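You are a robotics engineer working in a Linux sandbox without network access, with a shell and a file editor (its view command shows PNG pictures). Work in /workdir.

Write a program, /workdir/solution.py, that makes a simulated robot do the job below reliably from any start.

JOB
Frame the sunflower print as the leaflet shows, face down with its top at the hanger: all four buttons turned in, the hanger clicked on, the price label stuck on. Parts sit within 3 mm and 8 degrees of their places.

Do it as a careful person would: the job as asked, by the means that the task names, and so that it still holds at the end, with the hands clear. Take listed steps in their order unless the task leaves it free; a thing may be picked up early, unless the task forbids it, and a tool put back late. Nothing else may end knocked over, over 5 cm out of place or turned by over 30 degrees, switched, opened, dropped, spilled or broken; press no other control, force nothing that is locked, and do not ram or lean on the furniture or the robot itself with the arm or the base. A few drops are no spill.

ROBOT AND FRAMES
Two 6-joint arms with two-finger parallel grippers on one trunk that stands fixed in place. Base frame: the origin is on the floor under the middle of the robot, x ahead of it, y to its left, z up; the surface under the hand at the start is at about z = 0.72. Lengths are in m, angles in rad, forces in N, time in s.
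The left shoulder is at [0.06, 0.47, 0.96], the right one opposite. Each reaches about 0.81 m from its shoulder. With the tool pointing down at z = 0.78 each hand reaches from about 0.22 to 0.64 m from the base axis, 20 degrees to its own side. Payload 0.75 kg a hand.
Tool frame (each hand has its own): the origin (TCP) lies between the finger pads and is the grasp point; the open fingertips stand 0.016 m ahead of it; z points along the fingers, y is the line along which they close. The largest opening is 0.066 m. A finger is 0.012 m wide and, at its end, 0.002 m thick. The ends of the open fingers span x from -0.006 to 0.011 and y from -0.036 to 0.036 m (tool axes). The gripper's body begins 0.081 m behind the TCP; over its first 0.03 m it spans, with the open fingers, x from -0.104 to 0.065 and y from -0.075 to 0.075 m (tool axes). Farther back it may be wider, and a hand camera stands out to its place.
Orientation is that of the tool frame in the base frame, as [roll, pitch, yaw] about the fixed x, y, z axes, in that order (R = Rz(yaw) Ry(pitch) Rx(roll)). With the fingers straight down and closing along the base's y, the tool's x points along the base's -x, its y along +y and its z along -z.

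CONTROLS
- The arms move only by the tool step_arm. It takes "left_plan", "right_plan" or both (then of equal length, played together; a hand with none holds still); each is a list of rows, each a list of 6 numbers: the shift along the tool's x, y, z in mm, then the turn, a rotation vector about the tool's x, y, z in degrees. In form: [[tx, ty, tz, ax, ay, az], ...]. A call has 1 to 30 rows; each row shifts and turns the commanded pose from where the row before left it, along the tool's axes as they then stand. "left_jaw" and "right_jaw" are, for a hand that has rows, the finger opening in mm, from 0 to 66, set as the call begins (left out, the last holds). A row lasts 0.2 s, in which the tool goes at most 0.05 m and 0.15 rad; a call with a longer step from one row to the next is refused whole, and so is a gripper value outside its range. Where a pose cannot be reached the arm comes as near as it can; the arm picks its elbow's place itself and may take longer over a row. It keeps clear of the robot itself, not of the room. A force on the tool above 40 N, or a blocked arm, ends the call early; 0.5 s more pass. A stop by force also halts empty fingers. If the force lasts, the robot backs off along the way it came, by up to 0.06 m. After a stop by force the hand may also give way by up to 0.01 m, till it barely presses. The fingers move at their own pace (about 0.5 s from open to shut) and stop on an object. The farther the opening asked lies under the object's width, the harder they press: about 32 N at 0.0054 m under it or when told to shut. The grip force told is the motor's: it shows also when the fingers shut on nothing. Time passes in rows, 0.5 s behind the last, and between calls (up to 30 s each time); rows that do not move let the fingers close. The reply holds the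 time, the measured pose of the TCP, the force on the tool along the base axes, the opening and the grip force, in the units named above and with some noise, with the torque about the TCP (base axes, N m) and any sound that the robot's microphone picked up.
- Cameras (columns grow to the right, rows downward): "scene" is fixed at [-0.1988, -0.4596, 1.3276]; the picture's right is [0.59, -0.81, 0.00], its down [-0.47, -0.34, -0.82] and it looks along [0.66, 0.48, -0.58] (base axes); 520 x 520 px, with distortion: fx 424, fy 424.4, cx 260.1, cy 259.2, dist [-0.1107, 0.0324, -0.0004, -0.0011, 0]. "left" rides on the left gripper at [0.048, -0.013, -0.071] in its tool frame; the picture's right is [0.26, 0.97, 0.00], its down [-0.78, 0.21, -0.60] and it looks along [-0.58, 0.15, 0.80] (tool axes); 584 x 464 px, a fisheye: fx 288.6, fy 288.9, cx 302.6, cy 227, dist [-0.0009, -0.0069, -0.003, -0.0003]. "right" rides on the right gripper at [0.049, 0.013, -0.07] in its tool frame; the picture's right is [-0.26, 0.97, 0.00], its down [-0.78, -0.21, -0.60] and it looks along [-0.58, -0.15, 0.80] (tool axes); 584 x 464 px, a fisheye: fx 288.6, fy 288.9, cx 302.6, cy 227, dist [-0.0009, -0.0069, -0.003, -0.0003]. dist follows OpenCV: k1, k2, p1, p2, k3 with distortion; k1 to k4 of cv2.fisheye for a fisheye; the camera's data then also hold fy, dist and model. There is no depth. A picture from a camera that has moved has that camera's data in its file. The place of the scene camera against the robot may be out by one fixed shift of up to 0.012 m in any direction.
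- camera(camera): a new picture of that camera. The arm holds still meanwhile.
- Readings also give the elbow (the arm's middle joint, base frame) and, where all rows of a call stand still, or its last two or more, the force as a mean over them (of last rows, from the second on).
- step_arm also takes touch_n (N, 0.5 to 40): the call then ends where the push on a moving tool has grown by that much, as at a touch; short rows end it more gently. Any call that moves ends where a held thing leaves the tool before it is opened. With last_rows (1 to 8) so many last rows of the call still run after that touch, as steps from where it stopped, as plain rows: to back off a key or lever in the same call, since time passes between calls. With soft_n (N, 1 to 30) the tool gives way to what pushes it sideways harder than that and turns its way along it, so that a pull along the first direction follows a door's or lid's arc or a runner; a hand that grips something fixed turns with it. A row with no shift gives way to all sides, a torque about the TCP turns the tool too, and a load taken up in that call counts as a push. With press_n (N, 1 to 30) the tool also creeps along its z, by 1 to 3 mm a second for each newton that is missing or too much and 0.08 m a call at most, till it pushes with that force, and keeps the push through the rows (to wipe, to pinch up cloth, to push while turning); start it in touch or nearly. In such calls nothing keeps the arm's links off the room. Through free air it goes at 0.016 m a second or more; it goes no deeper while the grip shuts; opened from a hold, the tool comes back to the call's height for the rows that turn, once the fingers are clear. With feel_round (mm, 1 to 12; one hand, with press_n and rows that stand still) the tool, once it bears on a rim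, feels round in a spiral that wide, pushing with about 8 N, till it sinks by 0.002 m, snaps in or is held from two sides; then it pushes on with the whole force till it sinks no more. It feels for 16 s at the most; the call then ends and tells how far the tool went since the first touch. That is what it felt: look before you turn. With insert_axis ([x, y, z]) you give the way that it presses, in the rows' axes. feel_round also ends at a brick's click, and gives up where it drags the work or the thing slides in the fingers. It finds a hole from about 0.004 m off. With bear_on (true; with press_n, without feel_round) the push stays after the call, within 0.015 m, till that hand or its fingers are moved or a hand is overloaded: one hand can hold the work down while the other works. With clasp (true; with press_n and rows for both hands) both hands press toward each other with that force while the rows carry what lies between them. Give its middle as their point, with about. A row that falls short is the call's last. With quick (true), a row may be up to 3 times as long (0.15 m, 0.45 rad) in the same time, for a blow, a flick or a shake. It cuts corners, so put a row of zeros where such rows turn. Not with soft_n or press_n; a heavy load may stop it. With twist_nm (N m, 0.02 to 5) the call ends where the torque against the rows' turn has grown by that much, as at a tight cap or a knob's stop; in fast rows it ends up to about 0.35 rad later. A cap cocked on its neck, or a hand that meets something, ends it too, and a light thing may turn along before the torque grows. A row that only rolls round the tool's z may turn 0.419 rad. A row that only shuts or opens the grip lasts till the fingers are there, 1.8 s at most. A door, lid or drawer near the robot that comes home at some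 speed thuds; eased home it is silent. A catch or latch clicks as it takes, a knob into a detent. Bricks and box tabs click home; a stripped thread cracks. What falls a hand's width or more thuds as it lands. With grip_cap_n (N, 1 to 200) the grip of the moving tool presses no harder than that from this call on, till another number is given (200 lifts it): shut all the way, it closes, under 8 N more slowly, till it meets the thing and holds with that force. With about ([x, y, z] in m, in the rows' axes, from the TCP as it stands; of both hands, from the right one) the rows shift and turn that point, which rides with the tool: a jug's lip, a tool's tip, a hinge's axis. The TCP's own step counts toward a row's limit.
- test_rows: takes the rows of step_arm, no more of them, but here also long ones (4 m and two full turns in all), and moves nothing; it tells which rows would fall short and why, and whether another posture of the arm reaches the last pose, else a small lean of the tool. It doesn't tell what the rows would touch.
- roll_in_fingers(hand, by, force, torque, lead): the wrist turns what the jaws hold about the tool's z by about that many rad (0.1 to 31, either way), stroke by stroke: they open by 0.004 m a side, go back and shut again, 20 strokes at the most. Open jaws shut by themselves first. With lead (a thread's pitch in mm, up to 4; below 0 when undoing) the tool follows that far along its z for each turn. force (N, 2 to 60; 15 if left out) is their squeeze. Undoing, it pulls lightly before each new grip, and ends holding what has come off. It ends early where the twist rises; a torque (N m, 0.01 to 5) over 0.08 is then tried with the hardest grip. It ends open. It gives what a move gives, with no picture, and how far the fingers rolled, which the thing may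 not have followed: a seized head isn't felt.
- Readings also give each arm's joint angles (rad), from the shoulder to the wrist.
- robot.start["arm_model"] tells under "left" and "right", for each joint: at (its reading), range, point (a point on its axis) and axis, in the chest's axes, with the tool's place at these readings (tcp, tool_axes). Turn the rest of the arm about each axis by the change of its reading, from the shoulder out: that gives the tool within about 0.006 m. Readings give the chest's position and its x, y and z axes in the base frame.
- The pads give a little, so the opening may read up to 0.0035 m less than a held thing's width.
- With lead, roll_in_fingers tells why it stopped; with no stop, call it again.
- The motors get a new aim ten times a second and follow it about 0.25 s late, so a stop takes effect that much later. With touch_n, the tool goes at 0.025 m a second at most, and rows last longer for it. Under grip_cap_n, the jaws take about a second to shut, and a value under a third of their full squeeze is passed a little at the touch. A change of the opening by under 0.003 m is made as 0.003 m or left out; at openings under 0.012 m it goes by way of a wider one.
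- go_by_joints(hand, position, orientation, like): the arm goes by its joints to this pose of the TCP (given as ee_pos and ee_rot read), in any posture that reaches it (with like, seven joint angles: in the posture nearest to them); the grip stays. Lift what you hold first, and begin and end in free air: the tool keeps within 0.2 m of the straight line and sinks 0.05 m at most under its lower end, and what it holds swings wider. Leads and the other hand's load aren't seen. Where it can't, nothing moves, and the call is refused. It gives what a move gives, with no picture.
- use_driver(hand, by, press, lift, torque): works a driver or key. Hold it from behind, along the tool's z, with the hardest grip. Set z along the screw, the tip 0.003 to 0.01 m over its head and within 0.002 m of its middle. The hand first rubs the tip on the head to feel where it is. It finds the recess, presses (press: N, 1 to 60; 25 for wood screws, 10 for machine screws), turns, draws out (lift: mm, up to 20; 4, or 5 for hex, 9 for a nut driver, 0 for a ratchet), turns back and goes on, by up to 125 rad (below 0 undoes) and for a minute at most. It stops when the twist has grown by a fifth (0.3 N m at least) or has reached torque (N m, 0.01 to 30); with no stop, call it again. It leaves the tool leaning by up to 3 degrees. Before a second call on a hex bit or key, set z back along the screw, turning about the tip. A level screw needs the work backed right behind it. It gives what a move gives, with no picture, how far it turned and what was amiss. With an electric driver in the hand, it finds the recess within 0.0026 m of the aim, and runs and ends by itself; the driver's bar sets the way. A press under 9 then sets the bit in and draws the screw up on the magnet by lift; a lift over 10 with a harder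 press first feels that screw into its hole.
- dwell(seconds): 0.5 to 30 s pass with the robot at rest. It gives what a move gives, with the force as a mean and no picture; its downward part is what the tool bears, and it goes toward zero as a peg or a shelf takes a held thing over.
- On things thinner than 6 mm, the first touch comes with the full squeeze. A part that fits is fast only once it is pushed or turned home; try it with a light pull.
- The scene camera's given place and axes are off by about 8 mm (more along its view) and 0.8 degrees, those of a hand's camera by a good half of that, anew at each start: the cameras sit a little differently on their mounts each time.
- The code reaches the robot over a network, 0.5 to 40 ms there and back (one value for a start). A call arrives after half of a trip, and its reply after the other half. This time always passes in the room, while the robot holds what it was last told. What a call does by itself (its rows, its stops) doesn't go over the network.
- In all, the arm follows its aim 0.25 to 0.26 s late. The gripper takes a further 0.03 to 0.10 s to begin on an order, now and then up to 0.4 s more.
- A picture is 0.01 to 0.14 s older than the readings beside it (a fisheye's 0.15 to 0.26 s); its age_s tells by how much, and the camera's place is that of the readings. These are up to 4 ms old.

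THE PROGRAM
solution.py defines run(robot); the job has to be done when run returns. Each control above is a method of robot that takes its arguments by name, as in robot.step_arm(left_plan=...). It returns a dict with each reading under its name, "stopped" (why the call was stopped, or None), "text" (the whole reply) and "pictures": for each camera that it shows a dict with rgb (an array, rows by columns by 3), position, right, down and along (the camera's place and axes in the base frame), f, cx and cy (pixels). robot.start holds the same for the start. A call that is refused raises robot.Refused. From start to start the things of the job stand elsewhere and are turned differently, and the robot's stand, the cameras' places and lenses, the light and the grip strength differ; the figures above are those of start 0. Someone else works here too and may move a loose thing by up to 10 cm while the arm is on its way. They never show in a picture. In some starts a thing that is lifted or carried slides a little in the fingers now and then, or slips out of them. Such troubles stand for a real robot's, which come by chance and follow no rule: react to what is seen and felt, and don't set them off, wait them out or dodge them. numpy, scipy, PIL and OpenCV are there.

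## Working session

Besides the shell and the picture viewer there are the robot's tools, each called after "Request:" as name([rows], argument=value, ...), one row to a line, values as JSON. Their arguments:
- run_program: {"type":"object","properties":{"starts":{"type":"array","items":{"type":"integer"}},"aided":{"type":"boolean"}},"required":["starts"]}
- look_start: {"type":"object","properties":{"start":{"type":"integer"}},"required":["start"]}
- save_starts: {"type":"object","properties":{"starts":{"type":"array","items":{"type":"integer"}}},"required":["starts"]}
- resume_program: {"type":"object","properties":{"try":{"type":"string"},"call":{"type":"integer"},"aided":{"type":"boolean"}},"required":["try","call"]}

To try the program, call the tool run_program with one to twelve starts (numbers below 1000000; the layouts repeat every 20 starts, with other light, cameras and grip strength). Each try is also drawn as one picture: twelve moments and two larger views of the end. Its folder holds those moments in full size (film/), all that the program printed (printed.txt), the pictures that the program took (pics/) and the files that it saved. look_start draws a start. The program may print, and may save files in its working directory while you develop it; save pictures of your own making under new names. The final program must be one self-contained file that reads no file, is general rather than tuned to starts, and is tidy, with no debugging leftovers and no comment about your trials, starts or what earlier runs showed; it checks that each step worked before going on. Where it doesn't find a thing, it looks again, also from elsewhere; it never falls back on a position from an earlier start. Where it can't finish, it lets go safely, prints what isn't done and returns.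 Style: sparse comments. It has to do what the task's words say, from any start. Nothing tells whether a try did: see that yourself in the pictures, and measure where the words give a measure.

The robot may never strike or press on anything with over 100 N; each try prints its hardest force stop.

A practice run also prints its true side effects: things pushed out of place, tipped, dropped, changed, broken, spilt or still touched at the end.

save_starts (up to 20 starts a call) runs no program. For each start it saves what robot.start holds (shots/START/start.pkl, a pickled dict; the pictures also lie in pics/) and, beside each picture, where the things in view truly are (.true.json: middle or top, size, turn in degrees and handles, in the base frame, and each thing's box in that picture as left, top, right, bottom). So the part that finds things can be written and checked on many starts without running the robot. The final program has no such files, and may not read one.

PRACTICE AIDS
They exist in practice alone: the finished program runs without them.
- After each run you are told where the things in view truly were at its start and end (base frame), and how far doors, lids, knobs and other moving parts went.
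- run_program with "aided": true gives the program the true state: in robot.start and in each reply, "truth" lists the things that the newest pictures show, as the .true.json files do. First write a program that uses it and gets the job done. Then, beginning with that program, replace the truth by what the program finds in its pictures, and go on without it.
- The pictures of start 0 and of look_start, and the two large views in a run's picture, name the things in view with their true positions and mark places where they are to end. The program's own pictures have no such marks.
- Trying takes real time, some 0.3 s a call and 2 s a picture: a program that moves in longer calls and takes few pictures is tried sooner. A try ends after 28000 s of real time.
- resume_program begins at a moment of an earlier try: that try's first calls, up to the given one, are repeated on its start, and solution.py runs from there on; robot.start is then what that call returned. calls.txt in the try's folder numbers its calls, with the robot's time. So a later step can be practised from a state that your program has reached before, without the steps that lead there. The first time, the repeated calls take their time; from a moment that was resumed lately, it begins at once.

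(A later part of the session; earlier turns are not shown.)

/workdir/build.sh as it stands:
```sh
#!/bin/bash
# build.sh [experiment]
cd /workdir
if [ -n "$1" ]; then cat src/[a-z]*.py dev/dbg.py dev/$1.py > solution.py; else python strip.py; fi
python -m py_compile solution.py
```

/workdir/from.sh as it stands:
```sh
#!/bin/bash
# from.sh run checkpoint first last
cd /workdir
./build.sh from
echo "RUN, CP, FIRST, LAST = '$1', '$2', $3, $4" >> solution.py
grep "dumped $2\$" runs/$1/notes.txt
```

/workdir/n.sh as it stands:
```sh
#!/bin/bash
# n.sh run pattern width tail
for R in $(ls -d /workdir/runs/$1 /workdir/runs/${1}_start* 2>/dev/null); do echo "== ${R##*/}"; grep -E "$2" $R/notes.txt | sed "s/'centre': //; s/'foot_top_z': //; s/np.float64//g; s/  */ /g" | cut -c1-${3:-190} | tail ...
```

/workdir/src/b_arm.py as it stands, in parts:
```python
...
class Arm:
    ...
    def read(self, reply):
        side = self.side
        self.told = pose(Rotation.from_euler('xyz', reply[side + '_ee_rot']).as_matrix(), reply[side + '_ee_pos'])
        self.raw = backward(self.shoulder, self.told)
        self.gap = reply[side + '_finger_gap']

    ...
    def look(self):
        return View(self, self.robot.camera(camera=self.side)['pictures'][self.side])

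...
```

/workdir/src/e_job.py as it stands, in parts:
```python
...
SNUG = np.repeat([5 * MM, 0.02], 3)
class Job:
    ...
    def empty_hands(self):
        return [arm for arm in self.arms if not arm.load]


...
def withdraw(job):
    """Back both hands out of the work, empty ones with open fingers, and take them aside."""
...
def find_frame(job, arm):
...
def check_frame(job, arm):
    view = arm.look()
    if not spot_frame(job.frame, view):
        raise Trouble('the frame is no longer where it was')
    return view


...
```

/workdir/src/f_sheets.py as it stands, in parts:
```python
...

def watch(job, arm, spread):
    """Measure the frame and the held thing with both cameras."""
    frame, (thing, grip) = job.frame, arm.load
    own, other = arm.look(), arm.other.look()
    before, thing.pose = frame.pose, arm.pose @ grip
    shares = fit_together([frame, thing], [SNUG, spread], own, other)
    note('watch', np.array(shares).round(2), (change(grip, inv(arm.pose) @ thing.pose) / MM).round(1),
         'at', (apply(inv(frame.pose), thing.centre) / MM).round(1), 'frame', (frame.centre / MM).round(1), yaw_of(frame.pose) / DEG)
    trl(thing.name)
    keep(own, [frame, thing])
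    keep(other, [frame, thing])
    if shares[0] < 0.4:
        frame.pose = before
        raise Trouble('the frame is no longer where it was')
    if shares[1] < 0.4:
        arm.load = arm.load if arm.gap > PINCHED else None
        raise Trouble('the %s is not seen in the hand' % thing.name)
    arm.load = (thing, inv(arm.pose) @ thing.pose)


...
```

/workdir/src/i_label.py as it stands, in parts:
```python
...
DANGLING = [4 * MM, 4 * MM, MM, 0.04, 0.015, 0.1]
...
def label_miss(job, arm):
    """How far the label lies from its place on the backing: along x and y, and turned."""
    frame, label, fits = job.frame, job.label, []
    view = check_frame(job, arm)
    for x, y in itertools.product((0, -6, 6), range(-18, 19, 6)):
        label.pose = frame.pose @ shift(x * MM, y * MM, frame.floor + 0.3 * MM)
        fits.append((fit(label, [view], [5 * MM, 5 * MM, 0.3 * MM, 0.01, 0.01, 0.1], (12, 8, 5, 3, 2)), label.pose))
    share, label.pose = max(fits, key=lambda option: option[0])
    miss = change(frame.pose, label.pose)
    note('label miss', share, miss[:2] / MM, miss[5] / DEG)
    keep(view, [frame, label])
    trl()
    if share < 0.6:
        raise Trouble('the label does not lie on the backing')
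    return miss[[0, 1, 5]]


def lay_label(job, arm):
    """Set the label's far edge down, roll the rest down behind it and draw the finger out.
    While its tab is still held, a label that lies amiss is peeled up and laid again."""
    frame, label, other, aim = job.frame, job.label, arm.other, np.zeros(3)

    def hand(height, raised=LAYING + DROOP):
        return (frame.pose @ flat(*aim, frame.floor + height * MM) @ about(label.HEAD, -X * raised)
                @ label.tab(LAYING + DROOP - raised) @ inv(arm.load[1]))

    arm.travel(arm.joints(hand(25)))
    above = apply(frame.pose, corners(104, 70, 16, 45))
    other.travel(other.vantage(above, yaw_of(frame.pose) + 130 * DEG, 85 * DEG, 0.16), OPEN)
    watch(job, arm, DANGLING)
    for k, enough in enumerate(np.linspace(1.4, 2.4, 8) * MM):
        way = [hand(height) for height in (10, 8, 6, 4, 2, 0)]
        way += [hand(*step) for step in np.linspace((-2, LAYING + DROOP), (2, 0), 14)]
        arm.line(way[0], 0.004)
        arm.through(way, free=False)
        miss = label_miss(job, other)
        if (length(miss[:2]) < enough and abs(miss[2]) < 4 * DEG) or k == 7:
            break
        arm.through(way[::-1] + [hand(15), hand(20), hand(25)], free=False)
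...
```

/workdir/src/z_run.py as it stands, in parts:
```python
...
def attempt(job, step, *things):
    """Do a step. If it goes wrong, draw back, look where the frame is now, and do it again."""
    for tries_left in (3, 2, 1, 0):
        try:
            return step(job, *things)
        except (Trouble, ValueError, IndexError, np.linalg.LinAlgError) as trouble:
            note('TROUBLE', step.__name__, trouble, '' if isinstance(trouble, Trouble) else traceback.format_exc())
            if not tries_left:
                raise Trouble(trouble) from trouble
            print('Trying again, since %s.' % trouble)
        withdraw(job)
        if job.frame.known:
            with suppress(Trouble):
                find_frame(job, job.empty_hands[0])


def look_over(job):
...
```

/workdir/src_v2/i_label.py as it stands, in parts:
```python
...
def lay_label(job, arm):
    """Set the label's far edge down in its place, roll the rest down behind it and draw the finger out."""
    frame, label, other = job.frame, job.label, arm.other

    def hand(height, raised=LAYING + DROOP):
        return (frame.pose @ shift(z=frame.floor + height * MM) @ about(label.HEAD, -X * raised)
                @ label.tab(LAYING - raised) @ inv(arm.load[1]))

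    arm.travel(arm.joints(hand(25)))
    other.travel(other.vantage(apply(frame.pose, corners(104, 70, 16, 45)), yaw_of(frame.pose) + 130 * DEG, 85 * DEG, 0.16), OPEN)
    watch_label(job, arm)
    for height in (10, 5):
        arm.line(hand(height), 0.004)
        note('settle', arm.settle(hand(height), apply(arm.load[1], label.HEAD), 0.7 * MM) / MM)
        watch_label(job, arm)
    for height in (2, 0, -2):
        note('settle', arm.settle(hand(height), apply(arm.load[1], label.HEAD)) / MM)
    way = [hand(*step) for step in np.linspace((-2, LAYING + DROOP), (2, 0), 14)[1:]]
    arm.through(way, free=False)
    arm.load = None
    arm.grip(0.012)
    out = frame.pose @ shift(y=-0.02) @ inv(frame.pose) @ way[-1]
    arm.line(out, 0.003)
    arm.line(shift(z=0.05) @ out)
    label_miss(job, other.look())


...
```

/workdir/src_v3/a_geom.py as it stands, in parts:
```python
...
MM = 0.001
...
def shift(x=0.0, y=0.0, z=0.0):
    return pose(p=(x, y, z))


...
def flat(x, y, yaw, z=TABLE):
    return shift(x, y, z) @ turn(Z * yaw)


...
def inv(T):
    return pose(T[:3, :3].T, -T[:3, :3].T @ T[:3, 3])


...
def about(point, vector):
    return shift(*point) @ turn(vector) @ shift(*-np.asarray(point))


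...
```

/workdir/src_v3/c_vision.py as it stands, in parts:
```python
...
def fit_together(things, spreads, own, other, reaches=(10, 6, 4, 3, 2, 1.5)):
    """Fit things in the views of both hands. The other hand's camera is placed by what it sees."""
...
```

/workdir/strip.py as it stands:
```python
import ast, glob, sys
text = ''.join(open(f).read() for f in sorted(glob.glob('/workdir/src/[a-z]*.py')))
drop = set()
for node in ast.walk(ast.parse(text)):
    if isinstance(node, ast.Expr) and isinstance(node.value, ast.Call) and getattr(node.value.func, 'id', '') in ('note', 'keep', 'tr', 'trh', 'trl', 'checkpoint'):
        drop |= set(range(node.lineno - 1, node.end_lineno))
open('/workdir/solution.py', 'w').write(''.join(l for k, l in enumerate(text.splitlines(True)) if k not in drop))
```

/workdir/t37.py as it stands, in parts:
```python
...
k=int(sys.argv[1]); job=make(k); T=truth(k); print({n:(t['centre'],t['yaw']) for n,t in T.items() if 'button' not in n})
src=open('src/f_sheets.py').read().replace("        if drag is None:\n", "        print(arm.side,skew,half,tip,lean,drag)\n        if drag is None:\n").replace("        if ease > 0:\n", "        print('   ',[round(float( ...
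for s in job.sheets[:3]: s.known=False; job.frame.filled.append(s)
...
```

View /workdir/v/a.png

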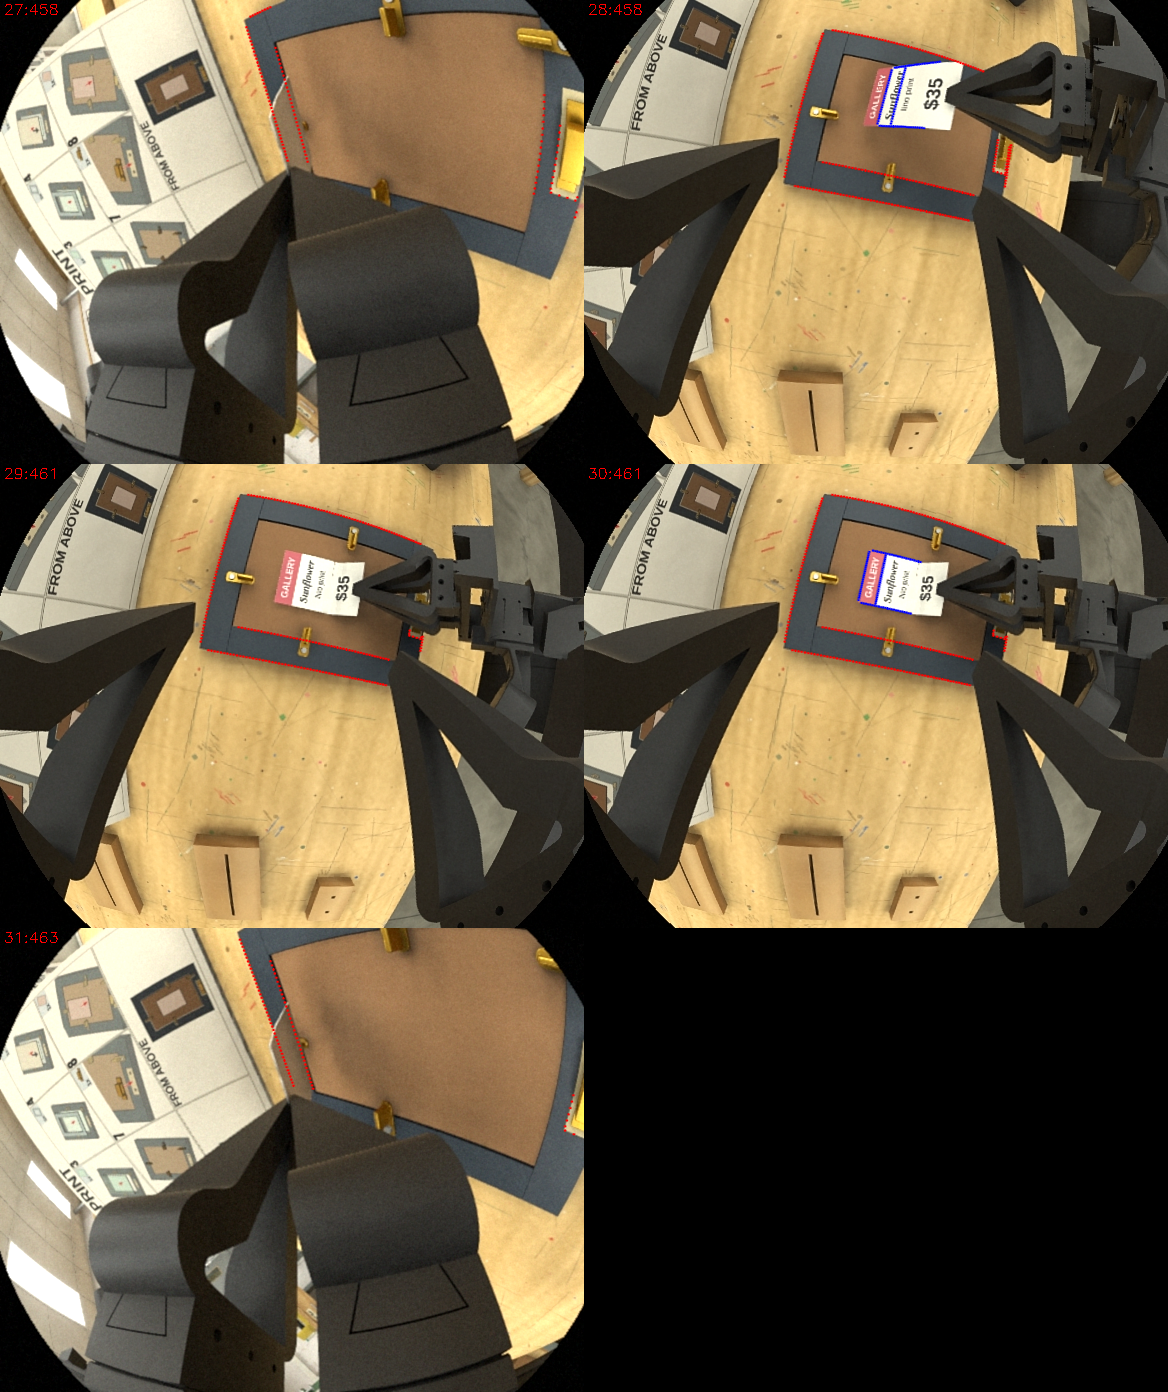

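```bash
cd /workdir && cat > ed.py <<'EOF'
def sub(path, a, b, n=1):
    path = '/workdir/src/' + path
    s = open(path).read()
    assert s.count(a) >= 1, (path, a)
    if n == 1: assert s.count(a) == 1, (path, a, s.count(a))
    open(path, 'w').write(s.replace(a, b))
EOF
python - <<'EOF'
from ed import sub
sub('f_sheets.py', '''def watch(job, arm, spread):
    """Measure the frame and the held thing with both cameras."""
    frame, (thing, grip) = job.frame, arm.load
    own, other = arm.look(), arm.other.look()
    before, thing.pose = frame.pose, arm.pose @ grip
    shares = fit_together([frame, thing], [SNUG, spread], own, other)
''', '''def watch(job, arm, spread, slips=(0,)):
    """Measure the frame and the held thing with both cameras, starting from places along the thing's y."""
    frame, (thing, grip) = job.frame, arm.load
    own, other = arm.look(), arm.other.look()
    before, eye, fits = frame.pose, other.pose, []
    for slip in slips:
        frame.pose, other.pose, thing.pose = before, eye, arm.pose @ grip @ shift(y=slip * MM)
        fits.append((fit_together([frame, thing], [SNUG, spread], own, other), frame.pose, other.pose, thing.pose))
    shares, frame.pose, other.pose, thing.pose = max(fits, key=lambda option: sum(option[0]))
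''')
sub('i_label.py', '''        return (frame.pose @ flat(*aim, frame.floor + height * MM) @ about(label.HEAD, -X * raised)
''', '''        return (across @ frame.pose @ flat(*aim, frame.floor + height * MM) @ about(label.HEAD, -X * raised)
''')
sub('i_label.py', '''    frame, label, other, aim = job.frame, job.label, arm.other, np.zeros(3)
''', '''    frame, label, other = job.frame, job.label, arm.other
    aim, across = np.zeros(3), np.eye(4)
''')
sub('i_label.py', '''    watch(job, arm, DANGLING)
''', '''    watch(job, arm, DANGLING, (0, 6, -6, 12, -12))
    own = frame.pose
    check_frame(job, other)
    across = own @ inv(frame.pose)
''')
sub('i_label.py', '''        check_frame(job, arm)
        aim''', '''        check_frame(job, other)
        aim''')
sub('z_run.py', '''                find_frame(job, job.empty_hands[0])
''', '''                find_frame(job, job.empty_hands[0])
            withdraw(job)
''')
EOF
sed -n '/^def lay_label/,/^def set_label/p' src/i_label.py; ./from.sh 060_start114 label_taken 20 22; cat runs/060_start114/calls.txt | sed -n '452,458p' | cut -c1-150
```

```text
def lay_label(job, arm):
    """Set the label's far edge down, roll the rest down behind it and draw the finger out.
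    While its tab is still held, a label that lies amiss is peeled up and laid again."""
    frame, label, other = job.frame, job.label, arm.other
    aim, across = np.zeros(3), np.eye(4)

    def hand(height, raised=LAYING + DROOP):
        return (across @ frame.pose @ flat(*aim, frame.floor + height * MM) @ about(label.HEAD, -X * raised)
                @ label.tab(LAYING + DROOP - raised) @ inv(arm.load[1]))

    arm.travel(arm.joints(hand(25)))
    above = apply(frame.pose, corners(104, 70, 16, 45))
    other.travel(other.vantage(above, yaw_of(frame.pose) + 130 * DEG, 85 * DEG, 0.16), OPEN)
    watch(job, arm, DANGLING, (0, 6, -6, 12, -12))
    own = frame.pose
    check_frame(job, other)
    across = own @ inv(frame.pose)
    for k, enough in enumerate(np.linspace(1.4, 2.4, 8) * MM):
        way = [hand(height) for height in (10, 8, 6, 4, 2, 0)]
        way += [hand(*step) for step in np.linspace((-2, LAYING + DROOP), (2, 0), 14)]
        arm.line(way[0], 0.004)
        arm.through(way, free=False)
        miss = label_miss(job, other)
        if (length(miss[:2]) < enough and abs(miss[2]) < 4 * DEG) or k == 7:
            break
        arm.through(way[::-1] + [hand(15), hand(20), hand(25)], free=False)
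        check_frame(job, other)
        aim -= miss * (0.6 if k else 1)
    arm.load, label.held = None, False
    arm.grip(0.012)
    out = frame.pose @ shift(y=-0.02) @ inv(frame.pose) @ way[-1]
    arm.line(out, 0.003)
    arm.line(shift(z=0.05) @ out)


def set_label(job):
[454 992s] dumped label_taken
452 986.9 s step_arm
453 988.0 s step_arm
454 992.2 s step_arm
455 998.6 s step_arm
456 1005.3 s step_arm
457 1005.3 s camera
458 1005.4 s camera
```

Request:
resume_program(try="060_start114", call=454, aided=true)

```text
start 114: the program ran to its end; ended at 1135 s after 71 calls; force stops 0; side effects: none; picture: runs/061_start114/film.png
truly, at the start (base frame, m): picture frame middle [0.465, 0.079, 0.728], turned -122.0 degrees; glass pane middle [0.513, 0.316, 0.802], turned -81.0 degrees; window mat middle [0.535, -0.262, 0.802], turned -93.0 degrees; sunflower print middle [0.685, 0.36, 0.802], turned -79.0 degrees; backing board middle [0.715, -0.259, 0.802], turned -103.0 degrees; price label middle [0.349, -0.265, 0.795], turned -121.0 degrees; picture hanger middle [0.334, 0.241, 0.725], turned 89.0 degrees; top turn button middle [0.365, 0.08, 0.741], turned to 0.0 degrees (shut 0.0, open 90.0); right turn button middle [0.431, 0.029, 0.741], turned to 0.0 degrees (shut 0.0, open 90.0); left turn button middle [0.499, 0.13, 0.741], turned to 0.0 degrees (shut 0.0, open 90.0); label feeder middle [0.388, -0.288, 0.757], turned -121.0 degrees; bottom turn button middle [0.548, 0.051, 0.741], turned to 0.0 degrees (shut 0.0, open 90.0); sheet holder middle [0.533, -0.262, 0.731], turned -93.0 degrees; hanger block middle [0.39, 0.34, 0.729], turned -90.0 degrees; sheet holder middle [0.515, 0.316, 0.731], turned -81.0 degrees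; framing leaflet middle [0.744, 0.054, 0.853], turned -86.0 degrees
truly, at the end (base frame, m): picture frame middle [0.475, -0.008, 0.728], turned -89.0 degrees; sunflower print middle [0.474, -0.008, 0.731], turned -89.0 degrees; backing board middle [0.475, -0.009, 0.733], turned -89.0 degrees; price label middle [0.476, -0.009, 0.735], turned -90.0 degrees; picture hanger middle [0.383, -0.009, 0.738], turned 91.0 degrees; label feeder middle [0.388, -0.288, 0.757], turned -121.0 degrees; hanger block middle [0.39, 0.34, 0.729], turned -90.0 degrees; sheet holder middle [0.514, 0.317, 0.731], turned -81.0 degrees; sheet holder middle [0.533, -0.262, 0.731], turned -93.0 degrees; top turn button middle [0.399, -0.051, 0.741], turned to 90.0 degrees (shut 0.0, open 90.0); right turn button middle [0.463, -0.059, 0.741], turned to 90.0 degrees (shut 0.0, open 90.0)
truly, parts that move: top turn button turns from 0 (shut) to 90 (open) degrees: 0 at the start, 0 to 90 on the way, 90 at the end; right turn button turns from 0 (shut) to 90 (open) degrees: 0 at the start, 0 to 90 on the way, 90 at the end; left turn button turns from 0 (shut) to 90 (open) degrees: 0 at the start, 0 to 90 on the way, 90 at the end; bottom turn button turns from 0 (shut) to 90 (open) degrees: 0 at the start, 0 to 90 on the way, 90 at the end
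```

```bash
cd /workdir && ./n.sh 061 '.' 200 | grep -v settle | head -120; ./build.sh full
```

```text
== 061_start114
[455 998s] moved price label [0.364, -0.276, 0.856] -121.0 -> [0.492, -0.012, 0.788] -91.0 tilt 48
[458 1005s] watch [0.96 1. ] [ 2.2 3.8 1.1 41.9 -5.7 -42.8] at [ 3.1 18.1 68.4] frame [478.2 -7.5 720.4] -89.729
[458 1005s] true in frame price label [ 4.3 16.9 69. ] -2.000 48 [0.76, 0.817] [0.475, -0.008, 0.728] -89.000
[459 1005s] frame 0.855 [0.81, 0.81] [480.4886 -7.7206 721.1653] -89.465
[460 1008s] moved price label [0.492, -0.012, 0.789] -91.0 -> [0.488, -0.01, 0.773] -90.0 tilt 51
[461 1013s] moved price label [0.488, -0.01, 0.773] -90.0 -> [0.479, -0.009, 0.746] -90.0 tilt 3
[462 1013s] frame 0.956 [0.74, 0.75] [479.9172 -7.9865 721.8008] -89.313
[462 1013s] label miss 1.000 [0.1385 0.8128] -0.182
[462 1013s] true in frame price label [ 1.1 4. 26. ] -1.000 3 [0.735, 0.757] [0.475, -0.008, 0.728] -89.000
[465 1019s] dumped step20
[465 1019s] best spot to press 0.125
[468 1031s] frame 0.942 [0.68, 0.69] [478.0361 -8.4199 720.2819] -89.807
[476 1042s] dab [-5.3, -9.1, 16.9] [ 3.1371 -1.9516 -4.175 ] True
[483 1051s] dab [10.6, 13.7, 14.2] [ 5.1569 -2.6639 -5.1548] True
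[490 1060s] dab [11.3, 14.5, 13.7] [ 2.4671 -0.4214 -3.301 ] True
[499 1070s] dab [5.2, 5.5, 16.5] [ 2.0694 -1.3696 -2.2992] True
[504 1077s] dab [4.6, 8.4, 15.4] [ 1.5729 -0.9937 -3.6749] True
[513 1088s] dab [9.8, 14.0, 13.5] [ 0.7819 0.5833 -2.9816] True
[518 1104s] frame 0.894 [0.94, 0.94] [479.7521 -9.597 720.0853] -89.892
[518 1104s] label miss 1.000 [0.5071 1.1379] -0.244
[518 1104s] true in frame price label [ 1. 1. 15.] -1.000 0 [0.735, 0.735] [0.475, -0.008, 0.728] -89.000
[519 1111s] dumped step21
[521 1118s] frame 0.924 [0.87, 0.88] [479.9631 -7.9887 720.5099] -89.490
[522 1124s] hung True 1.000
[522 1124s] button bottom button 0.949 0.684 91.417 true 90.000
[522 1124s] button top button 0.958 0.962 90.626 true 90.000
[522 1124s] button right button 0.979 0.979 90.403 true 90.000
[522 1124s] button left button 0.995 0.920 89.206 true 90.000
[524 1130s] frame 0.926 [0.99, 0.99] [478.537 -7.5161 720.5289] -89.552
[525 1135s] hung True 1.000
[525 1135s] dumped step22
[525 1135s] END
[525 1135s] dumped kept
[525 1135s] dumped lags
```

Request:
run_program(starts=[110,111,113,115,116,117,118,119,107,109], aided=true)

```text
start 110: the program ran to its end; ended at 1024 s after 522 calls; force stops 0; side effects: none; picture: runs/062_start110/film.png
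truly, at the start (base frame, m): picture frame middle [0.447, -0.045, 0.728], turned -76.0 degrees; glass pane middle [0.445, 0.341, 0.802], turned -117.0 degrees; window mat middle [0.486, -0.366, 0.802], turned -77.0 degrees; sunflower print middle [0.619, 0.321, 0.802], turned -86.0 degrees; backing board middle [0.618, -0.327, 0.802], turned -67.0 degrees; price label middle [0.284, -0.335, 0.795], turned -74.0 degrees; picture hanger middle [0.283, 0.167, 0.725], turned 175.0 degrees; label feeder middle [0.327, -0.323, 0.757], turned -74.0 degrees; left turn button middle [0.435, 0.014, 0.741], turned to 0.0 degrees (shut 0.0, open 90.0); top turn button middle [0.377, -0.116, 0.741], turned to 0.0 degrees (shut 0.0, open 90.0); sheet holder middle [0.484, -0.366, 0.731], turned -77.0 degrees; right turn button middle [0.46, -0.105, 0.741], turned to 0.0 degrees (shut 0.0, open 90.0); hanger block middle [0.34, 0.29, 0.729], turned -90.0 degrees; sheet holder middle [0.446, 0.341, 0.731], turned -117.0 degrees; sheet holder middle [0.618, -0.327, 0.731], turned -67.0 degrees
truly, at the end (base frame, m): picture frame middle [0.483, -0.006, 0.728], turned -87.0 degrees; backing board middle [0.483, -0.006, 0.733], turned -87.0 degrees; price label middle [0.483, -0.006, 0.735], turned -87.0 degrees; picture hanger middle [0.392, -0.011, 0.738], turned 93.0 degrees; label feeder middle [0.327, -0.323, 0.757], turned -74.0 degrees; hanger block middle [0.34, 0.29, 0.729], turned -90.0 degrees; sheet holder middle [0.445, 0.341, 0.731], turned -118.0 degrees; sheet holder middle [0.485, -0.366, 0.731], turned -77.0 degrees; sheet holder middle [0.62, 0.321, 0.731], turned -86.0 degrees; sheet holder middle [0.618, -0.327, 0.731], turned -74.0 degrees; top turn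 button middle [0.41, -0.052, 0.741], turned to 90.0 degrees (shut 0.0, open 90.0); right turn button middle [0.474, -0.058, 0.741], turned to 90.0 degrees (shut 0.0, open 90.0)
truly, parts that move: left turn button turns from 0 (shut) to 90 (open) degrees: 0 at the start, 0 to 90 on the way, 90 at the end; top turn button turns from 0 (shut) to 90 (open) degrees: 0 at the start, 0 to 90 on the way, 90 at the end; right turn button turns from 0 (shut) to 90 (open) degrees: 0 at the start, 0 to 90 on the way, 90 at the end; bottom turn button turns from 0 (shut) to 90 (open) degrees: 0 at the start, 0 to 90 on the way, 90 at the end
The print is framed.

start 111: the program ran to its end; ended at 966 s after 480 calls; force stops 0; side effects: none; picture: runs/062_start111/film.png
truly, at the start (base frame, m): picture frame middle [0.402, -0.059, 0.728], turned -96.0 degrees; glass pane middle [0.466, 0.332, 0.802], turned -76.0 degrees; window mat middle [0.538, -0.272, 0.802], turned -103.0 degrees; sunflower print middle [0.563, 0.32, 0.802], turned -90.0 degrees; backing board middle [0.653, -0.287, 0.802], turned -70.0 degrees; price label middle [0.269, -0.266, 0.795], turned -93.0 degrees; picture hanger middle [0.381, 0.207, 0.725], turned 115.0 degrees; left turn button middle [0.411, 0.002, 0.741], turned to 0.0 degrees (shut 0.0, open 90.0); label feeder middle [0.315, -0.268, 0.757], turned -93.0 degrees; top turn button middle [0.311, -0.101, 0.741], turned to 0.0 degrees (shut 0.0, open 90.0); right turn button middle [0.393, -0.119, 0.741], turned to 0.0 degrees (shut 0.0, open 90.0); bottom turn button middle [0.489, -0.048, 0.741], turned to 0.0 degrees (shut 0.0, open 90.0); sheet holder middle [0.537, -0.272, 0.731], turned -103.0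 degrees; hanger block middle [0.34, 0.29, 0.729], turned -90.0 degrees; sheet holder middle [0.467, 0.332, 0.731], turned -76.0 degrees; sheet holder middle [0.653, -0.287, 0.731], turned -70.0 degrees
truly, at the end (base frame, m): picture frame middle [0.476, -0.005, 0.728], turned -90.0 degrees; backing board middle [0.475, -0.005, 0.733], turned -90.0 degrees; price label middle [0.476, -0.007, 0.735], turned -90.0 degrees; picture hanger middle [0.384, -0.005, 0.738], turned 90.0 degrees; label feeder middle [0.315, -0.268, 0.757], turned -93.0 degrees; hanger block middle [0.34, 0.29, 0.729], turned -90.0 degrees; sheet holder middle [0.465, 0.332, 0.731], turned -75.0 degrees; sheet holder middle [0.532, -0.272, 0.731], turned -101.0 degrees; sheet holder middle [0.563, 0.32, 0.731], turned -90.0 degrees; sheet holder middle [0.624, -0.298, 0.731], turned -70.0 degrees; top turn button middle [0.4, -0.047, 0.741], turned to 90.0 degrees (shut 0.0, open 90.0); right turn button middle [0.464, -0.056, 0.741], turned to 90.0 degrees (shut 0.0, open 90.0)
truly, parts that move: left turn button turns from 0 (shut) to 90 (open) degrees: 0 at the start, 0 to 90 on the way, 90 at the end; top turn button turns from 0 (shut) to 90 (open) degrees: 0 at the start, 0 to 90 on the way, 90 at the end; right turn button turns from 0 (shut) to 90 (open) degrees: 0 at the start, 0 to 90 on the way, 90 at the end; bottom turn button turns from 0 (shut) to 90 (open) degrees: 0 at the start, 0 to 90 on the way, 90 at the end
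The print is framed.

start 113: the program ran to its end; ended at 1083 s after 544 calls; force stops 1, the hardest at 41 N; side effects: none; picture: runs/062_start113/film.png
truly, at the start (base frame, m): picture frame middle [0.389, -0.052, 0.728], turned -92.0 degrees; glass pane middle [0.464, 0.325, 0.802], turned -95.0 degrees; window mat middle [0.522, -0.262, 0.802], turned -108.0 degrees; sunflower print middle [0.587, 0.413, 0.802], turned -66.0 degrees; backing board middle [0.68, -0.269, 0.802], turned -79.0 degrees; price label middle [0.297, -0.309, 0.795], turned -60.0 degrees; picture hanger middle [0.408, 0.113, 0.725], turned -156.0 degrees; label feeder middle [0.337, -0.286, 0.757], turned -60.0 degrees; left turn button middle [0.393, 0.009, 0.741], turned to 0.0 degrees (shut 0.0, open 90.0); top turn button middle [0.301, -0.101, 0.741], turned to 0.0 degrees (shut 0.0, open 90.0); sheet holder middle [0.521, -0.261, 0.731], turned -108.0 degrees; right turn button middle [0.385, -0.112, 0.741], turned to 0.0 degrees (shut 0.0, open 90.0); bottom turn button middle [0.475, -0.035, 0.741], turned to 0.0 degrees (shut 0.0, open 90.0); hanger block middle [0.34, 0.34, 0.729], turned -90.0 degrees; sheet holder middle [0.68, -0.269, 0.731], turned -79.0 degrees
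truly, at the end (base frame, m): picture frame middle [0.443, -0.009, 0.728], turned -90.0 degrees; backing board middle [0.443, -0.009, 0.733], turned -90.0 degrees; price label middle [0.442, -0.007, 0.735], turned -90.0 degrees; picture hanger middle [0.352, -0.009, 0.738], turned 90.0 degrees; label feeder middle [0.337, -0.286, 0.757], turned -60.0 degrees; hanger block middle [0.34, 0.34, 0.729], turned -90.0 degrees; sheet holder middle [0.465, 0.326, 0.731], turned -96.0 degrees; sheet holder middle [0.522, -0.261, 0.731], turned -108.0 degrees; sheet holder middle [0.588, 0.414, 0.731], turned -66.0 degrees; top turn button middle [0.368, -0.051, 0.741], turned to 90.0 degrees (shut 0.0, open 90.0); right turn button middle [0.432, -0.06, 0.741], turned to 87.5 degrees (shut 0.0, open 90.0); left turn button middle [0.455, 0.042, 0.741], turned to 90.0 degrees (shut 0.0, open 90.0)
truly, parts that move: left turn button turns from 0 (shut) to 90 (open) degrees: 0 at the start, 0 to 90 on the way, 90 at the end; top turn button turns from 0 (shut) to 90 (open) degrees: 0 at the start, 0 to 90 on the way, 90 at the end; right turn button turns from 0 (shut) to 90 (open) degrees: 0 at the start, 0 to 87.5 on the way, 87.5 at the end; bottom turn button turns from 0 (shut) to 90 (open) degrees: 0 at the start, 0 to 90 on the way, 90 at the end
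The print is framed.

start 115: the program ran to its end; ended at 1014 s after 513 calls; force stops 0; side effects: none; picture: runs/062_start115/film.png
truly, at the start (base frame, m): picture frame middle [0.494, 0.07, 0.728], turned -51.0 degrees; glass pane middle [0.469, 0.365, 0.802], turned -91.0 degrees; window mat middle [0.546, -0.289, 0.802], turned -70.0 degrees; sunflower print middle [0.574, 0.339, 0.802], turned -86.0 degrees; backing board middle [0.68, -0.171, 0.802], turned -59.0 degrees; picture hanger middle [0.322, 0.352, 0.725], turned 114.0 degrees; left turn button middle [0.458, 0.119, 0.741], turned to 0.0 degrees (shut 0.0, open 90.0); hanger block middle [0.39, 0.34, 0.729], turned -90.0 degrees; bottom turn button middle [0.549, 0.14, 0.741], turned to 0.0 degrees (shut 0.0, open 90.0); sheet holder middle [0.47, 0.365, 0.731], turned -91.0 degrees; right turn button middle [0.531, 0.022, 0.741], turned to 0.0 degrees (shut 0.0, open 90.0); top turn button middle [0.46, -0.024, 0.741], turned to 0.0 degrees (shut 0.0, open 90.0); sheet holder middle [0.576, 0.339, 0.731], turned -86.0 degrees
truly, at the end (base frame, m): picture frame middle [0.482, -0.01, 0.728], turned -91.0 degrees; sunflower print middle [0.481, -0.01, 0.731], turned -91.0 degrees; backing board middle [0.483, -0.011, 0.733], turned -91.0 degrees; price label middle [0.481, -0.011, 0.735], turned -91.0 degrees; picture hanger middle [0.39, -0.009, 0.738], turned 89.0 degrees; label feeder middle [0.368, -0.286, 0.757], turned -111.0 degrees; hanger block middle [0.39, 0.34, 0.729], turned -90.0 degrees; sheet holder middle [0.468, 0.365, 0.731], turned -90.0 degrees; sheet holder middle [0.576, 0.339, 0.731], turned -86.0 degrees; top turn button middle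 [0.406, -0.051, 0.741], turned to 90.0 degrees (shut 0.0, open 90.0); sheet holder middle [0.613, -0.233, 0.731], turned -79.0 degrees; right turn button middle [0.469, -0.061, 0.741], turned to 90.0 degrees (shut 0.0, open 90.0)
truly, parts that move: left turn button turns from 0 (shut) to 90 (open) degrees: 0 at the start, 0 to 90 on the way, 90 at the end; bottom turn button turns from 0 (shut) to 90 (open) degrees: 0 at the start, 0 to 90 on the way, 90 at the end; right turn button turns from 0 (shut) to 90 (open) degrees: 0 at the start, 0 to 90 on the way, 90 at the end; top turn button turns from 0 (shut) to 90 (open) degrees: 0 at the start, 0 to 90 on the way, 90 at the end
Trying again, since the holder of the backing board did not slide back.
The print is framed.

start 116: the program ran to its end; ended at 1091 s after 584 calls; force stops 0; side effects: none; picture: runs/062_start116/film.png
truly, at the start (base frame, m): picture frame middle [0.399, -0.059, 0.728], turned -91.0 degrees; glass pane middle [0.465, 0.305, 0.802], turned -79.0 degrees; window mat middle [0.481, -0.313, 0.802], turned -97.0 degrees; sunflower print middle [0.579, 0.359, 0.802], turned -87.0 degrees; backing board middle [0.613, -0.28, 0.802], turned -55.0 degrees; price label middle [0.294, -0.341, 0.795], turned -66.0 degrees; picture hanger middle [0.383, 0.189, 0.725], turned 18.0 degrees; label feeder middle [0.335, -0.322, 0.757], turned -66.0 degrees; left turn button middle [0.401, 0.002, 0.741], turned to 0.0 degrees (shut 0.0, open 90.0); sheet holder middle [0.479, -0.313, 0.731], turned -97.0 degrees; bottom turn button middle [0.485, -0.039, 0.741], turned to 0.0 degrees (shut 0.0, open 90.0); top turn button middle [0.313, -0.11, 0.741], turned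 to 0.0 degrees (shut 0.0, open 90.0); right turn button middle [0.396, -0.119, 0.741], turned to 0.0 degrees (shut 0.0, open 90.0); hanger block middle [0.34, 0.29, 0.729], turned -90.0 degrees; sheet holder middle [0.613, -0.28, 0.731], turned -55.0 degrees; sheet holder middle [0.467, 0.305, 0.731], turned -79.0 degrees
truly, at the end (base frame, m): picture frame middle [0.436, -0.005, 0.728], turned -89.0 degrees; backing board middle [0.435, -0.006, 0.733], turned -89.0 degrees; price label middle [0.434, -0.005, 0.735], turned -89.0 degrees; picture hanger middle [0.344, -0.007, 0.738], turned 92.0 degrees; label feeder middle [0.335, -0.322, 0.757], turned -66.0 degrees; hanger block middle [0.34, 0.29, 0.729], turned -90.0 degrees; sheet holder middle [0.477, -0.313, 0.731], turned -98.0 degrees; sheet holder middle [0.467, 0.305, 0.731], turned -79.0 degrees; sheet holder middle [0.58, 0.359, 0.731], turned -87.0 degrees; top turn button middle [0.36, -0.049, 0.741], turned to 90.0 degrees (shut 0.0, open 90.0); sheet holder middle [0.612, -0.28, 0.731], turned -54.0 degrees; right turn button middle [0.424, -0.056, 0.741], turned to 90.0 degrees (shut 0.0, open 90.0); left turn button middle [0.447, 0.046, 0.741], turned to 90.0 degrees (shut 0.0, open 90.0)
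truly, parts that move: left turn button turns from 0 (shut) to 90 (open) degrees: 0 at the start, 0 to 90 on the way, 90 at the end; bottom turn button turns from 0 (shut) to 90 (open) degrees: 0 at the start, 0 to 90 on the way, 90 at the end; top turn button turns from 0 (shut) to 90 (open) degrees: 0 at the start, 0 to 90 on the way, 90 at the end; right turn button turns from 0 (shut) to 90 (open) degrees: 0 at the start, 0 to 90 on the way, 90 at the end
The print is framed.

start 117: the program ran to its end; ended at 1026 s after 519 calls; force stops 0; side effects: none; picture: runs/062_start117/film.png
truly, at the start (base frame, m): picture frame middle [0.445, -0.052, 0.728], turned -66.0 degrees; glass pane middle [0.446, 0.35, 0.802], turned -121.0 degrees; window mat middle [0.444, -0.316, 0.802], turned -61.0 degrees; sunflower print middle [0.565, 0.314, 0.802], turned -87.0 degrees; backing board middle [0.661, -0.25, 0.802], turned -117.0 degrees; price label middle [0.249, -0.332, 0.795], turned -90.0 degrees; picture hanger middle [0.399, 0.235, 0.725], turned 56.0 degrees; left turn button middle [0.422, 0.004, 0.741], turned to 0.0 degrees (shut 0.0, open 90.0); sheet holder middle [0.442, -0.317, 0.731], turned -61.0 degrees; label feeder middle [0.294, -0.332, 0.757], turned -90.0 degrees; top turn button middle [0.389, -0.135, 0.741], turned to 0.0 degrees (shut 0.0, open 90.0); bottom turn button middle [0.515, 0.002, 0.741], turned to 0.0 degrees (shut 0.0, open 90.0); right turn button middle [0.468, -0.108, 0.741], turned to 0.0 degrees (shut 0.0, open 90.0); hanger block middle [0.34, 0.29, 0.729], turned -90.0 degrees; sheet holder middle [0.661, -0.25, 0.731], turned -117.0 degrees; sheet holder middle [0.447, 0.349, 0.731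], turned -121.0 degrees
truly, at the end (base frame, m): picture frame middle [0.476, -0.01, 0.728], turned -90.0 degrees; sunflower print middle [0.476, -0.009, 0.731], turned -90.0 degrees; backing board middle [0.477, -0.01, 0.733], turned -90.0 degrees; price label middle [0.476, -0.011, 0.735], turned -90.0 degrees; picture hanger middle [0.385, -0.01, 0.738], turned 90.0 degrees; label feeder middle [0.294, -0.332, 0.757], turned -90.0 degrees; hanger block middle [0.34, 0.29, 0.729], turned -90.0 degrees; sheet holder middle [0.446, 0.35, 0.731], turned -122.0 degrees; sheet holder middle [0.443, -0.317, 0.731], turned -62.0 degrees; sheet holder middle [0.567, 0.314, 0.731], turned -87.0 degrees; top turn button middle [0.4, -0.052, 0.741], turned to 90.0 degrees (shut 0.0, open 90.0); right turn button middle [0.464, -0.061, 0.741], turned to 90.0 degrees (shut 0.0, open 90.0)
truly, parts that move: left turn button turns from 0 (shut) to 90 (open) degrees: 0 at the start, 0 to 90 on the way, 90 at the end; top turn button turns from 0 (shut) to 90 (open) degrees: 0 at the start, 0 to 90 on the way, 90 at the end; bottom turn button turns from 0 (shut) to 90 (open) degrees: 0 at the start, 0 to 90 on the way, 90 at the end; right turn button turns from 0 (shut) to 90 (open) degrees: 0 at the start, 0 to 90 on the way, 90 at the end
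The print is framed.

start 118: the program ran to its end; ended at 1042 s after 535 calls; force stops 0; side effects: none; picture: runs/062_start118/film.png
truly, at the start (base frame, m): picture frame middle [0.441, -0.001, 0.728], turned -81.0 degrees; glass pane middle [0.418, 0.304, 0.802], turned -90.0 degrees; window mat middle [0.503, -0.298, 0.802], turned -102.0 degrees; sunflower print middle [0.54, 0.337, 0.802], turned -98.0 degrees; backing board middle [0.609, -0.335, 0.802], turned -85.0 degrees; price label middle [0.313, -0.345, 0.795], turned -106.0 degrees; picture hanger middle [0.282, 0.314, 0.725], turned -15.0 degrees; left turn button middle [0.434, 0.059, 0.741], turned to 0.0 degrees (shut 0.0, open 90.0); top turn button middle [0.364, -0.066, 0.741], turned to 0.0 degrees (shut 0.0, open 90.0); right turn button middle [0.448, -0.062, 0.741], turned to 0.0 degrees (shut 0.0, open 90.0); hanger block middle [0.34, 0.29, 0.729], turned -90.0 degrees; bottom turn button middle [0.522, 0.031, 0.741], turned to 0.0 degrees (shut 0.0, open 90.0); sheet holder middle [0.419, 0.304, 0.731], turned -90.0 degrees; label feeder middle [0.357, -0.358, 0.757], turned -106.0 degrees
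truly, at the end (base frame, m): picture frame middle [0.49, -0.006, 0.728], turned -90.0 degrees; sunflower print middle [0.49, -0.006, 0.731], turned -90.0 degrees; backing board middle [0.49, -0.007, 0.733], turned -90.0 degrees; price label middle [0.489, -0.008, 0.735], turned -90.0 degrees; picture hanger middle [0.399, -0.006, 0.738], turned 90.0 degrees; label feeder middle [0.357, -0.358, 0.757], turned -106.0 degrees; hanger block middle [0.344, 0.288, 0.729], turned -91.0 degrees; sheet holder middle [0.418, 0.304, 0.731], turned -91.0 degrees; sheet holder middle [0.501, -0.298, 0.731], turned -102.0 degrees; sheet holder middle [0.542, 0.337, 0.731], turned -98.0 degrees; sheet holder middle [0.606, -0.336, 0.731], turned -85.0 degrees; top turn button middle [0.415, -0.048, 0.741], turned to 90.0 degrees (shut 0.0, open 90.0); right turn button middle [0.478, -0.057, 0.741], turned to 90.0 degrees (shut 0.0, open 90.0)
truly, parts that move: left turn button turns from 0 (shut) to 90 (open) degrees: 0 at the start, 0 to 90 on the way, 90 at the end; top turn button turns from 0 (shut) to 90 (open) degrees: 0 at the start, 0 to 90 on the way, 90 at the end; right turn button turns from 0 (shut) to 90 (open) degrees: 0 at the start, 0 to 90 on the way, 90 at the end; bottom turn button turns from 0 (shut) to 90 (open) degrees: 0 at the start, 0 to 90 on the way, 90 at the end
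The print is framed.

start 119: the program ran to its end; ended at 955 s after 472 calls; force stops 0; side effects: none; picture: runs/062_start119/film.png
truly, at the start (base frame, m): picture frame middle [0.454, -0.065, 0.728], turned -101.0 degrees; glass pane middle [0.437, 0.348, 0.802], turned -107.0 degrees; window mat middle [0.535, -0.314, 0.802], turned -99.0 degrees; sunflower print middle [0.557, 0.366, 0.802], turned -102.0 degrees; backing board middle [0.67, -0.32, 0.802], turned -128.0 degrees; price label middle [0.264, -0.357, 0.795], turned -92.0 degrees; picture hanger middle [0.375, 0.193, 0.725], turned -47.0 degrees; label feeder middle [0.31, -0.359, 0.757], turned -92.0 degrees; top turn button middle [0.359, -0.099, 0.741], turned to 0.0 degrees (shut 0.0, open 90.0); sheet holder middle [0.533, -0.314, 0.731], turned -99.0 degrees; left turn button middle [0.468, -0.006, 0.741], turned to 0.0 degrees (shut 0.0, open 90.0); right turn button middle [0.44, -0.124, 0.741], turned to 0.0 degrees (shut 0.0, open 90.0); hanger block middle [0.34, 0.29, 0.729], turned -90.0 degrees; bottom turn button middle [0.542, -0.063, 0.741], turned to 0.0 degrees (shut 0.0, open 90.0); sheet holder middle [0.67, -0.32, 0.731], turned -128.0 degrees
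truly, at the end (base frame, m): picture frame middle [0.473, -0.004, 0.728], turned -89.0 degrees; sunflower print middle [0.472, -0.004, 0.731], turned -89.0 degrees; backing board middle [0.473, -0.004, 0.733], turned -89.0 degrees; price label middle [0.473, -0.004, 0.735], turned -90.0 degrees; picture hanger middle [0.381, -0.005, 0.738], turned 91.0 degrees; label feeder middle [0.31, -0.359, 0.757], turned -92.0 degrees; hanger block middle [0.34, 0.29, 0.729], turned -90.0 degrees; sheet holder middle [0.438, 0.348, 0.731], turned -107.0 degrees; sheet holder middle [0.534, -0.314, 0.731], turned -99.0 degrees; sheet holder middle [0.558, 0.366, 0.731], turned -102.0 degrees; top turn button middle [0.397, -0.047, 0.741], turned to 90.0 degrees (shut 0.0, open 90.0); right turn button middle [0.461, -0.055, 0.741], turned to 90.0 degrees (shut 0.0, open 90.0); sheet holder middle [0.651, -0.31, 0.731], turned -129.0 degrees
truly, parts that move: top turn button turns from 0 (shut) to 90 (open) degrees: 0 at the start, 0 to 90 on the way, 90 at the end; left turn button turns from 0 (shut) to 90 (open) degrees: 0 at the start, 0 to 90 on the way, 90 at the end; right turn button turns from 0 (shut) to 90 (open) degrees: 0 at the start, 0 to 90 on the way, 90 at the end; bottom turn button turns from 0 (shut) to 90 (open) degrees: 0 at the start, 0 to 90 on the way, 90 at the end
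The print is framed.

start 107: the program ran to its end; ended at 1054 s after 523 calls; force stops 0; side effects: none; picture: runs/062_start107/film.png
truly, at the start (base frame, m): picture frame middle [0.476, 0.002, 0.728], turned -82.0 degrees; glass pane middle [0.496, 0.304, 0.802], turned -83.0 degrees; window mat middle [0.516, -0.334, 0.802], turned -114.0 degrees; sunflower print middle [0.634, 0.315, 0.802], turned -107.0 degrees; backing board middle [0.732, -0.311, 0.802], turned -99.0 degrees; price label middle [0.31, -0.364, 0.795], turned -81.0 degrees; picture hanger middle [0.311, 0.279, 0.725], turned -180.0 degrees; left turn button middle [0.47, 0.062, 0.741], turned to 0.0 degrees (shut 0.0, open 90.0); top turn button middle [0.398, -0.061, 0.741], turned to 0.0 degrees (shut 0.0, open 90.0); right turn button middle [0.482, -0.058, 0.741], turned to 0.0 degrees (shut 0.0, open 90.0); hanger block middle [0.39, 0.24, 0.729], turned -90.0 degrees; label feeder middle [0.355, -0.357, 0.757], turned -81.0 degrees; bottom turn button middle [0.558, 0.033, 0.741], turned to 0.0 degrees (shut 0.0, open 90.0); sheet holder middle [0.515, -0.333, 0.731], turned -114.0 degrees; sheet holder middle [0.497, 0.304, 0.731], turned -83.0 degrees
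truly, at the end (base frame, m): picture frame middle [0.477, -0.01, 0.728], turned -90.0 degrees; sunflower print middle [0.476, -0.009, 0.731], turned -90.0 degrees; backing board middle [0.477, -0.01, 0.733], turned -90.0 degrees; price label middle [0.478, -0.009, 0.735], turned -90.0 degrees; picture hanger middle [0.385, -0.01, 0.738], turned 90.0 degrees; label feeder middle [0.355, -0.357, 0.757], turned -81.0 degrees; hanger block middle [0.39, 0.24, 0.729], turned -90.0 degrees; sheet holder middle [0.497, 0.304, 0.731], turned -83.0 degrees; sheet holder middle [0.515, -0.334, 0.731], turned -115.0 degrees; top turn button middle [0.401, -0.052, 0.741], turned to 90.0 degrees (shut 0.0, open 90.0); sheet holder middle [0.633, 0.315, 0.731], turned -107.0 degrees; right turn button middle [0.465, -0.06, 0.741], turned to 90.0 degrees (shut 0.0, open 90.0)
truly, parts that move: left turn button turns from 0 (shut) to 90 (open) degrees: 0 at the start, 0 to 90 on the way, 90 at the end; top turn button turns from 0 (shut) to 90 (open) degrees: 0 at the start, 0 to 90 on the way, 90 at the end; right turn button turns from 0 (shut) to 90 (open) degrees: 0 at the start, 0 to 90 on the way, 90 at the end; bottom turn button turns from 0 (shut) to 90 (open) degrees: 0 at the start, 0 to 90 on the way, 90 at the end
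The print is framed.

start 109: the program ran to its end; ended at 1252 s after 614 calls; force stops 0; side effects: none; picture: runs/062_start109/film.png
truly, at the start (base frame, m): picture frame middle [0.379, -0.011, 0.728], turned -56.0 degrees; glass pane middle [0.441, 0.328, 0.802], turned -109.0 degrees; window mat middle [0.585, -0.29, 0.802], turned -83.0 degrees; sunflower print middle [0.581, 0.413, 0.802], turned -66.0 degrees; backing board middle [0.632, -0.135, 0.802], turned -102.0 degrees; price label middle [0.307, -0.269, 0.795], turned -114.0 degrees; picture hanger middle [0.283, 0.252, 0.725], turned -67.0 degrees; label feeder middle [0.349, -0.288, 0.757], turned -114.0 degrees; left turn button middle [0.347, 0.041, 0.741], turned to 0.0 degrees (shut 0.0, open 90.0); bottom turn button middle [0.439, 0.054, 0.741], turned to 0.0 degrees (shut 0.0, open 90.0); top turn button middle [0.337, -0.102, 0.741], turned to 0.0 degrees (shut 0.0, open 90.0); right turn button middle [0.411, -0.062, 0.741], turned to 0.0 degrees (shut 0.0, open 90.0); sheet holder middle [0.583, -0.29, 0.731], turned -83.0 degrees; hanger block middle [0.34, 0.34, 0.729], turned -90.0 degrees; sheet holder middle [0.443, 0.327, 0.731], turned -109.0 degrees; sheet holder middle [0.632, -0.135, 0.731], turned -102.0 degrees
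truly, at the end (base frame, m): picture frame middle [0.476, -0.007, 0.728], turned -89.0 degrees; backing board middle [0.475, -0.007, 0.733], turned -89.0 degrees; price label middle [0.476, -0.008, 0.735], turned -89.0 degrees; picture hanger middle [0.384, -0.008, 0.738], turned 91.0 degrees; label feeder middle [0.349, -0.288, 0.757], turned -114.0 degrees; hanger block middle [0.34, 0.34, 0.729], turned -90.0 degrees; sheet holder middle [0.443, 0.327, 0.731], turned -109.0 degrees; sheet holder middle [0.581, -0.29, 0.731], turned -82.0 degrees; sheet holder middle [0.584, 0.414, 0.731], turned -66.0 degrees; top turn button middle [0.401, -0.05, 0.741], turned to 90.0 degrees (shut 0.0, open 90.0); right turn button middle [0.465, -0.058, 0.741], turned to 90.0 degrees (shut 0.0, open 90.0)
truly, parts that move: left turn button turns from 0 (shut) to 90 (open) degrees: 0 at the start, 0 to 90 on the way, 90 at the end; bottom turn button turns from 0 (shut) to 90 (open) degrees: 0 at the start, 0 to 90 on the way, 90 at the end; top turn button turns from 0 (shut) to 90 (open) degrees: 0 at the start, 0 to 90 on the way, 90 at the end; right turn button turns from 0 (shut) to 90 (open) degrees: 0 at the start, 0 to 90 on the way, 90 at the end
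The print is framed.
```

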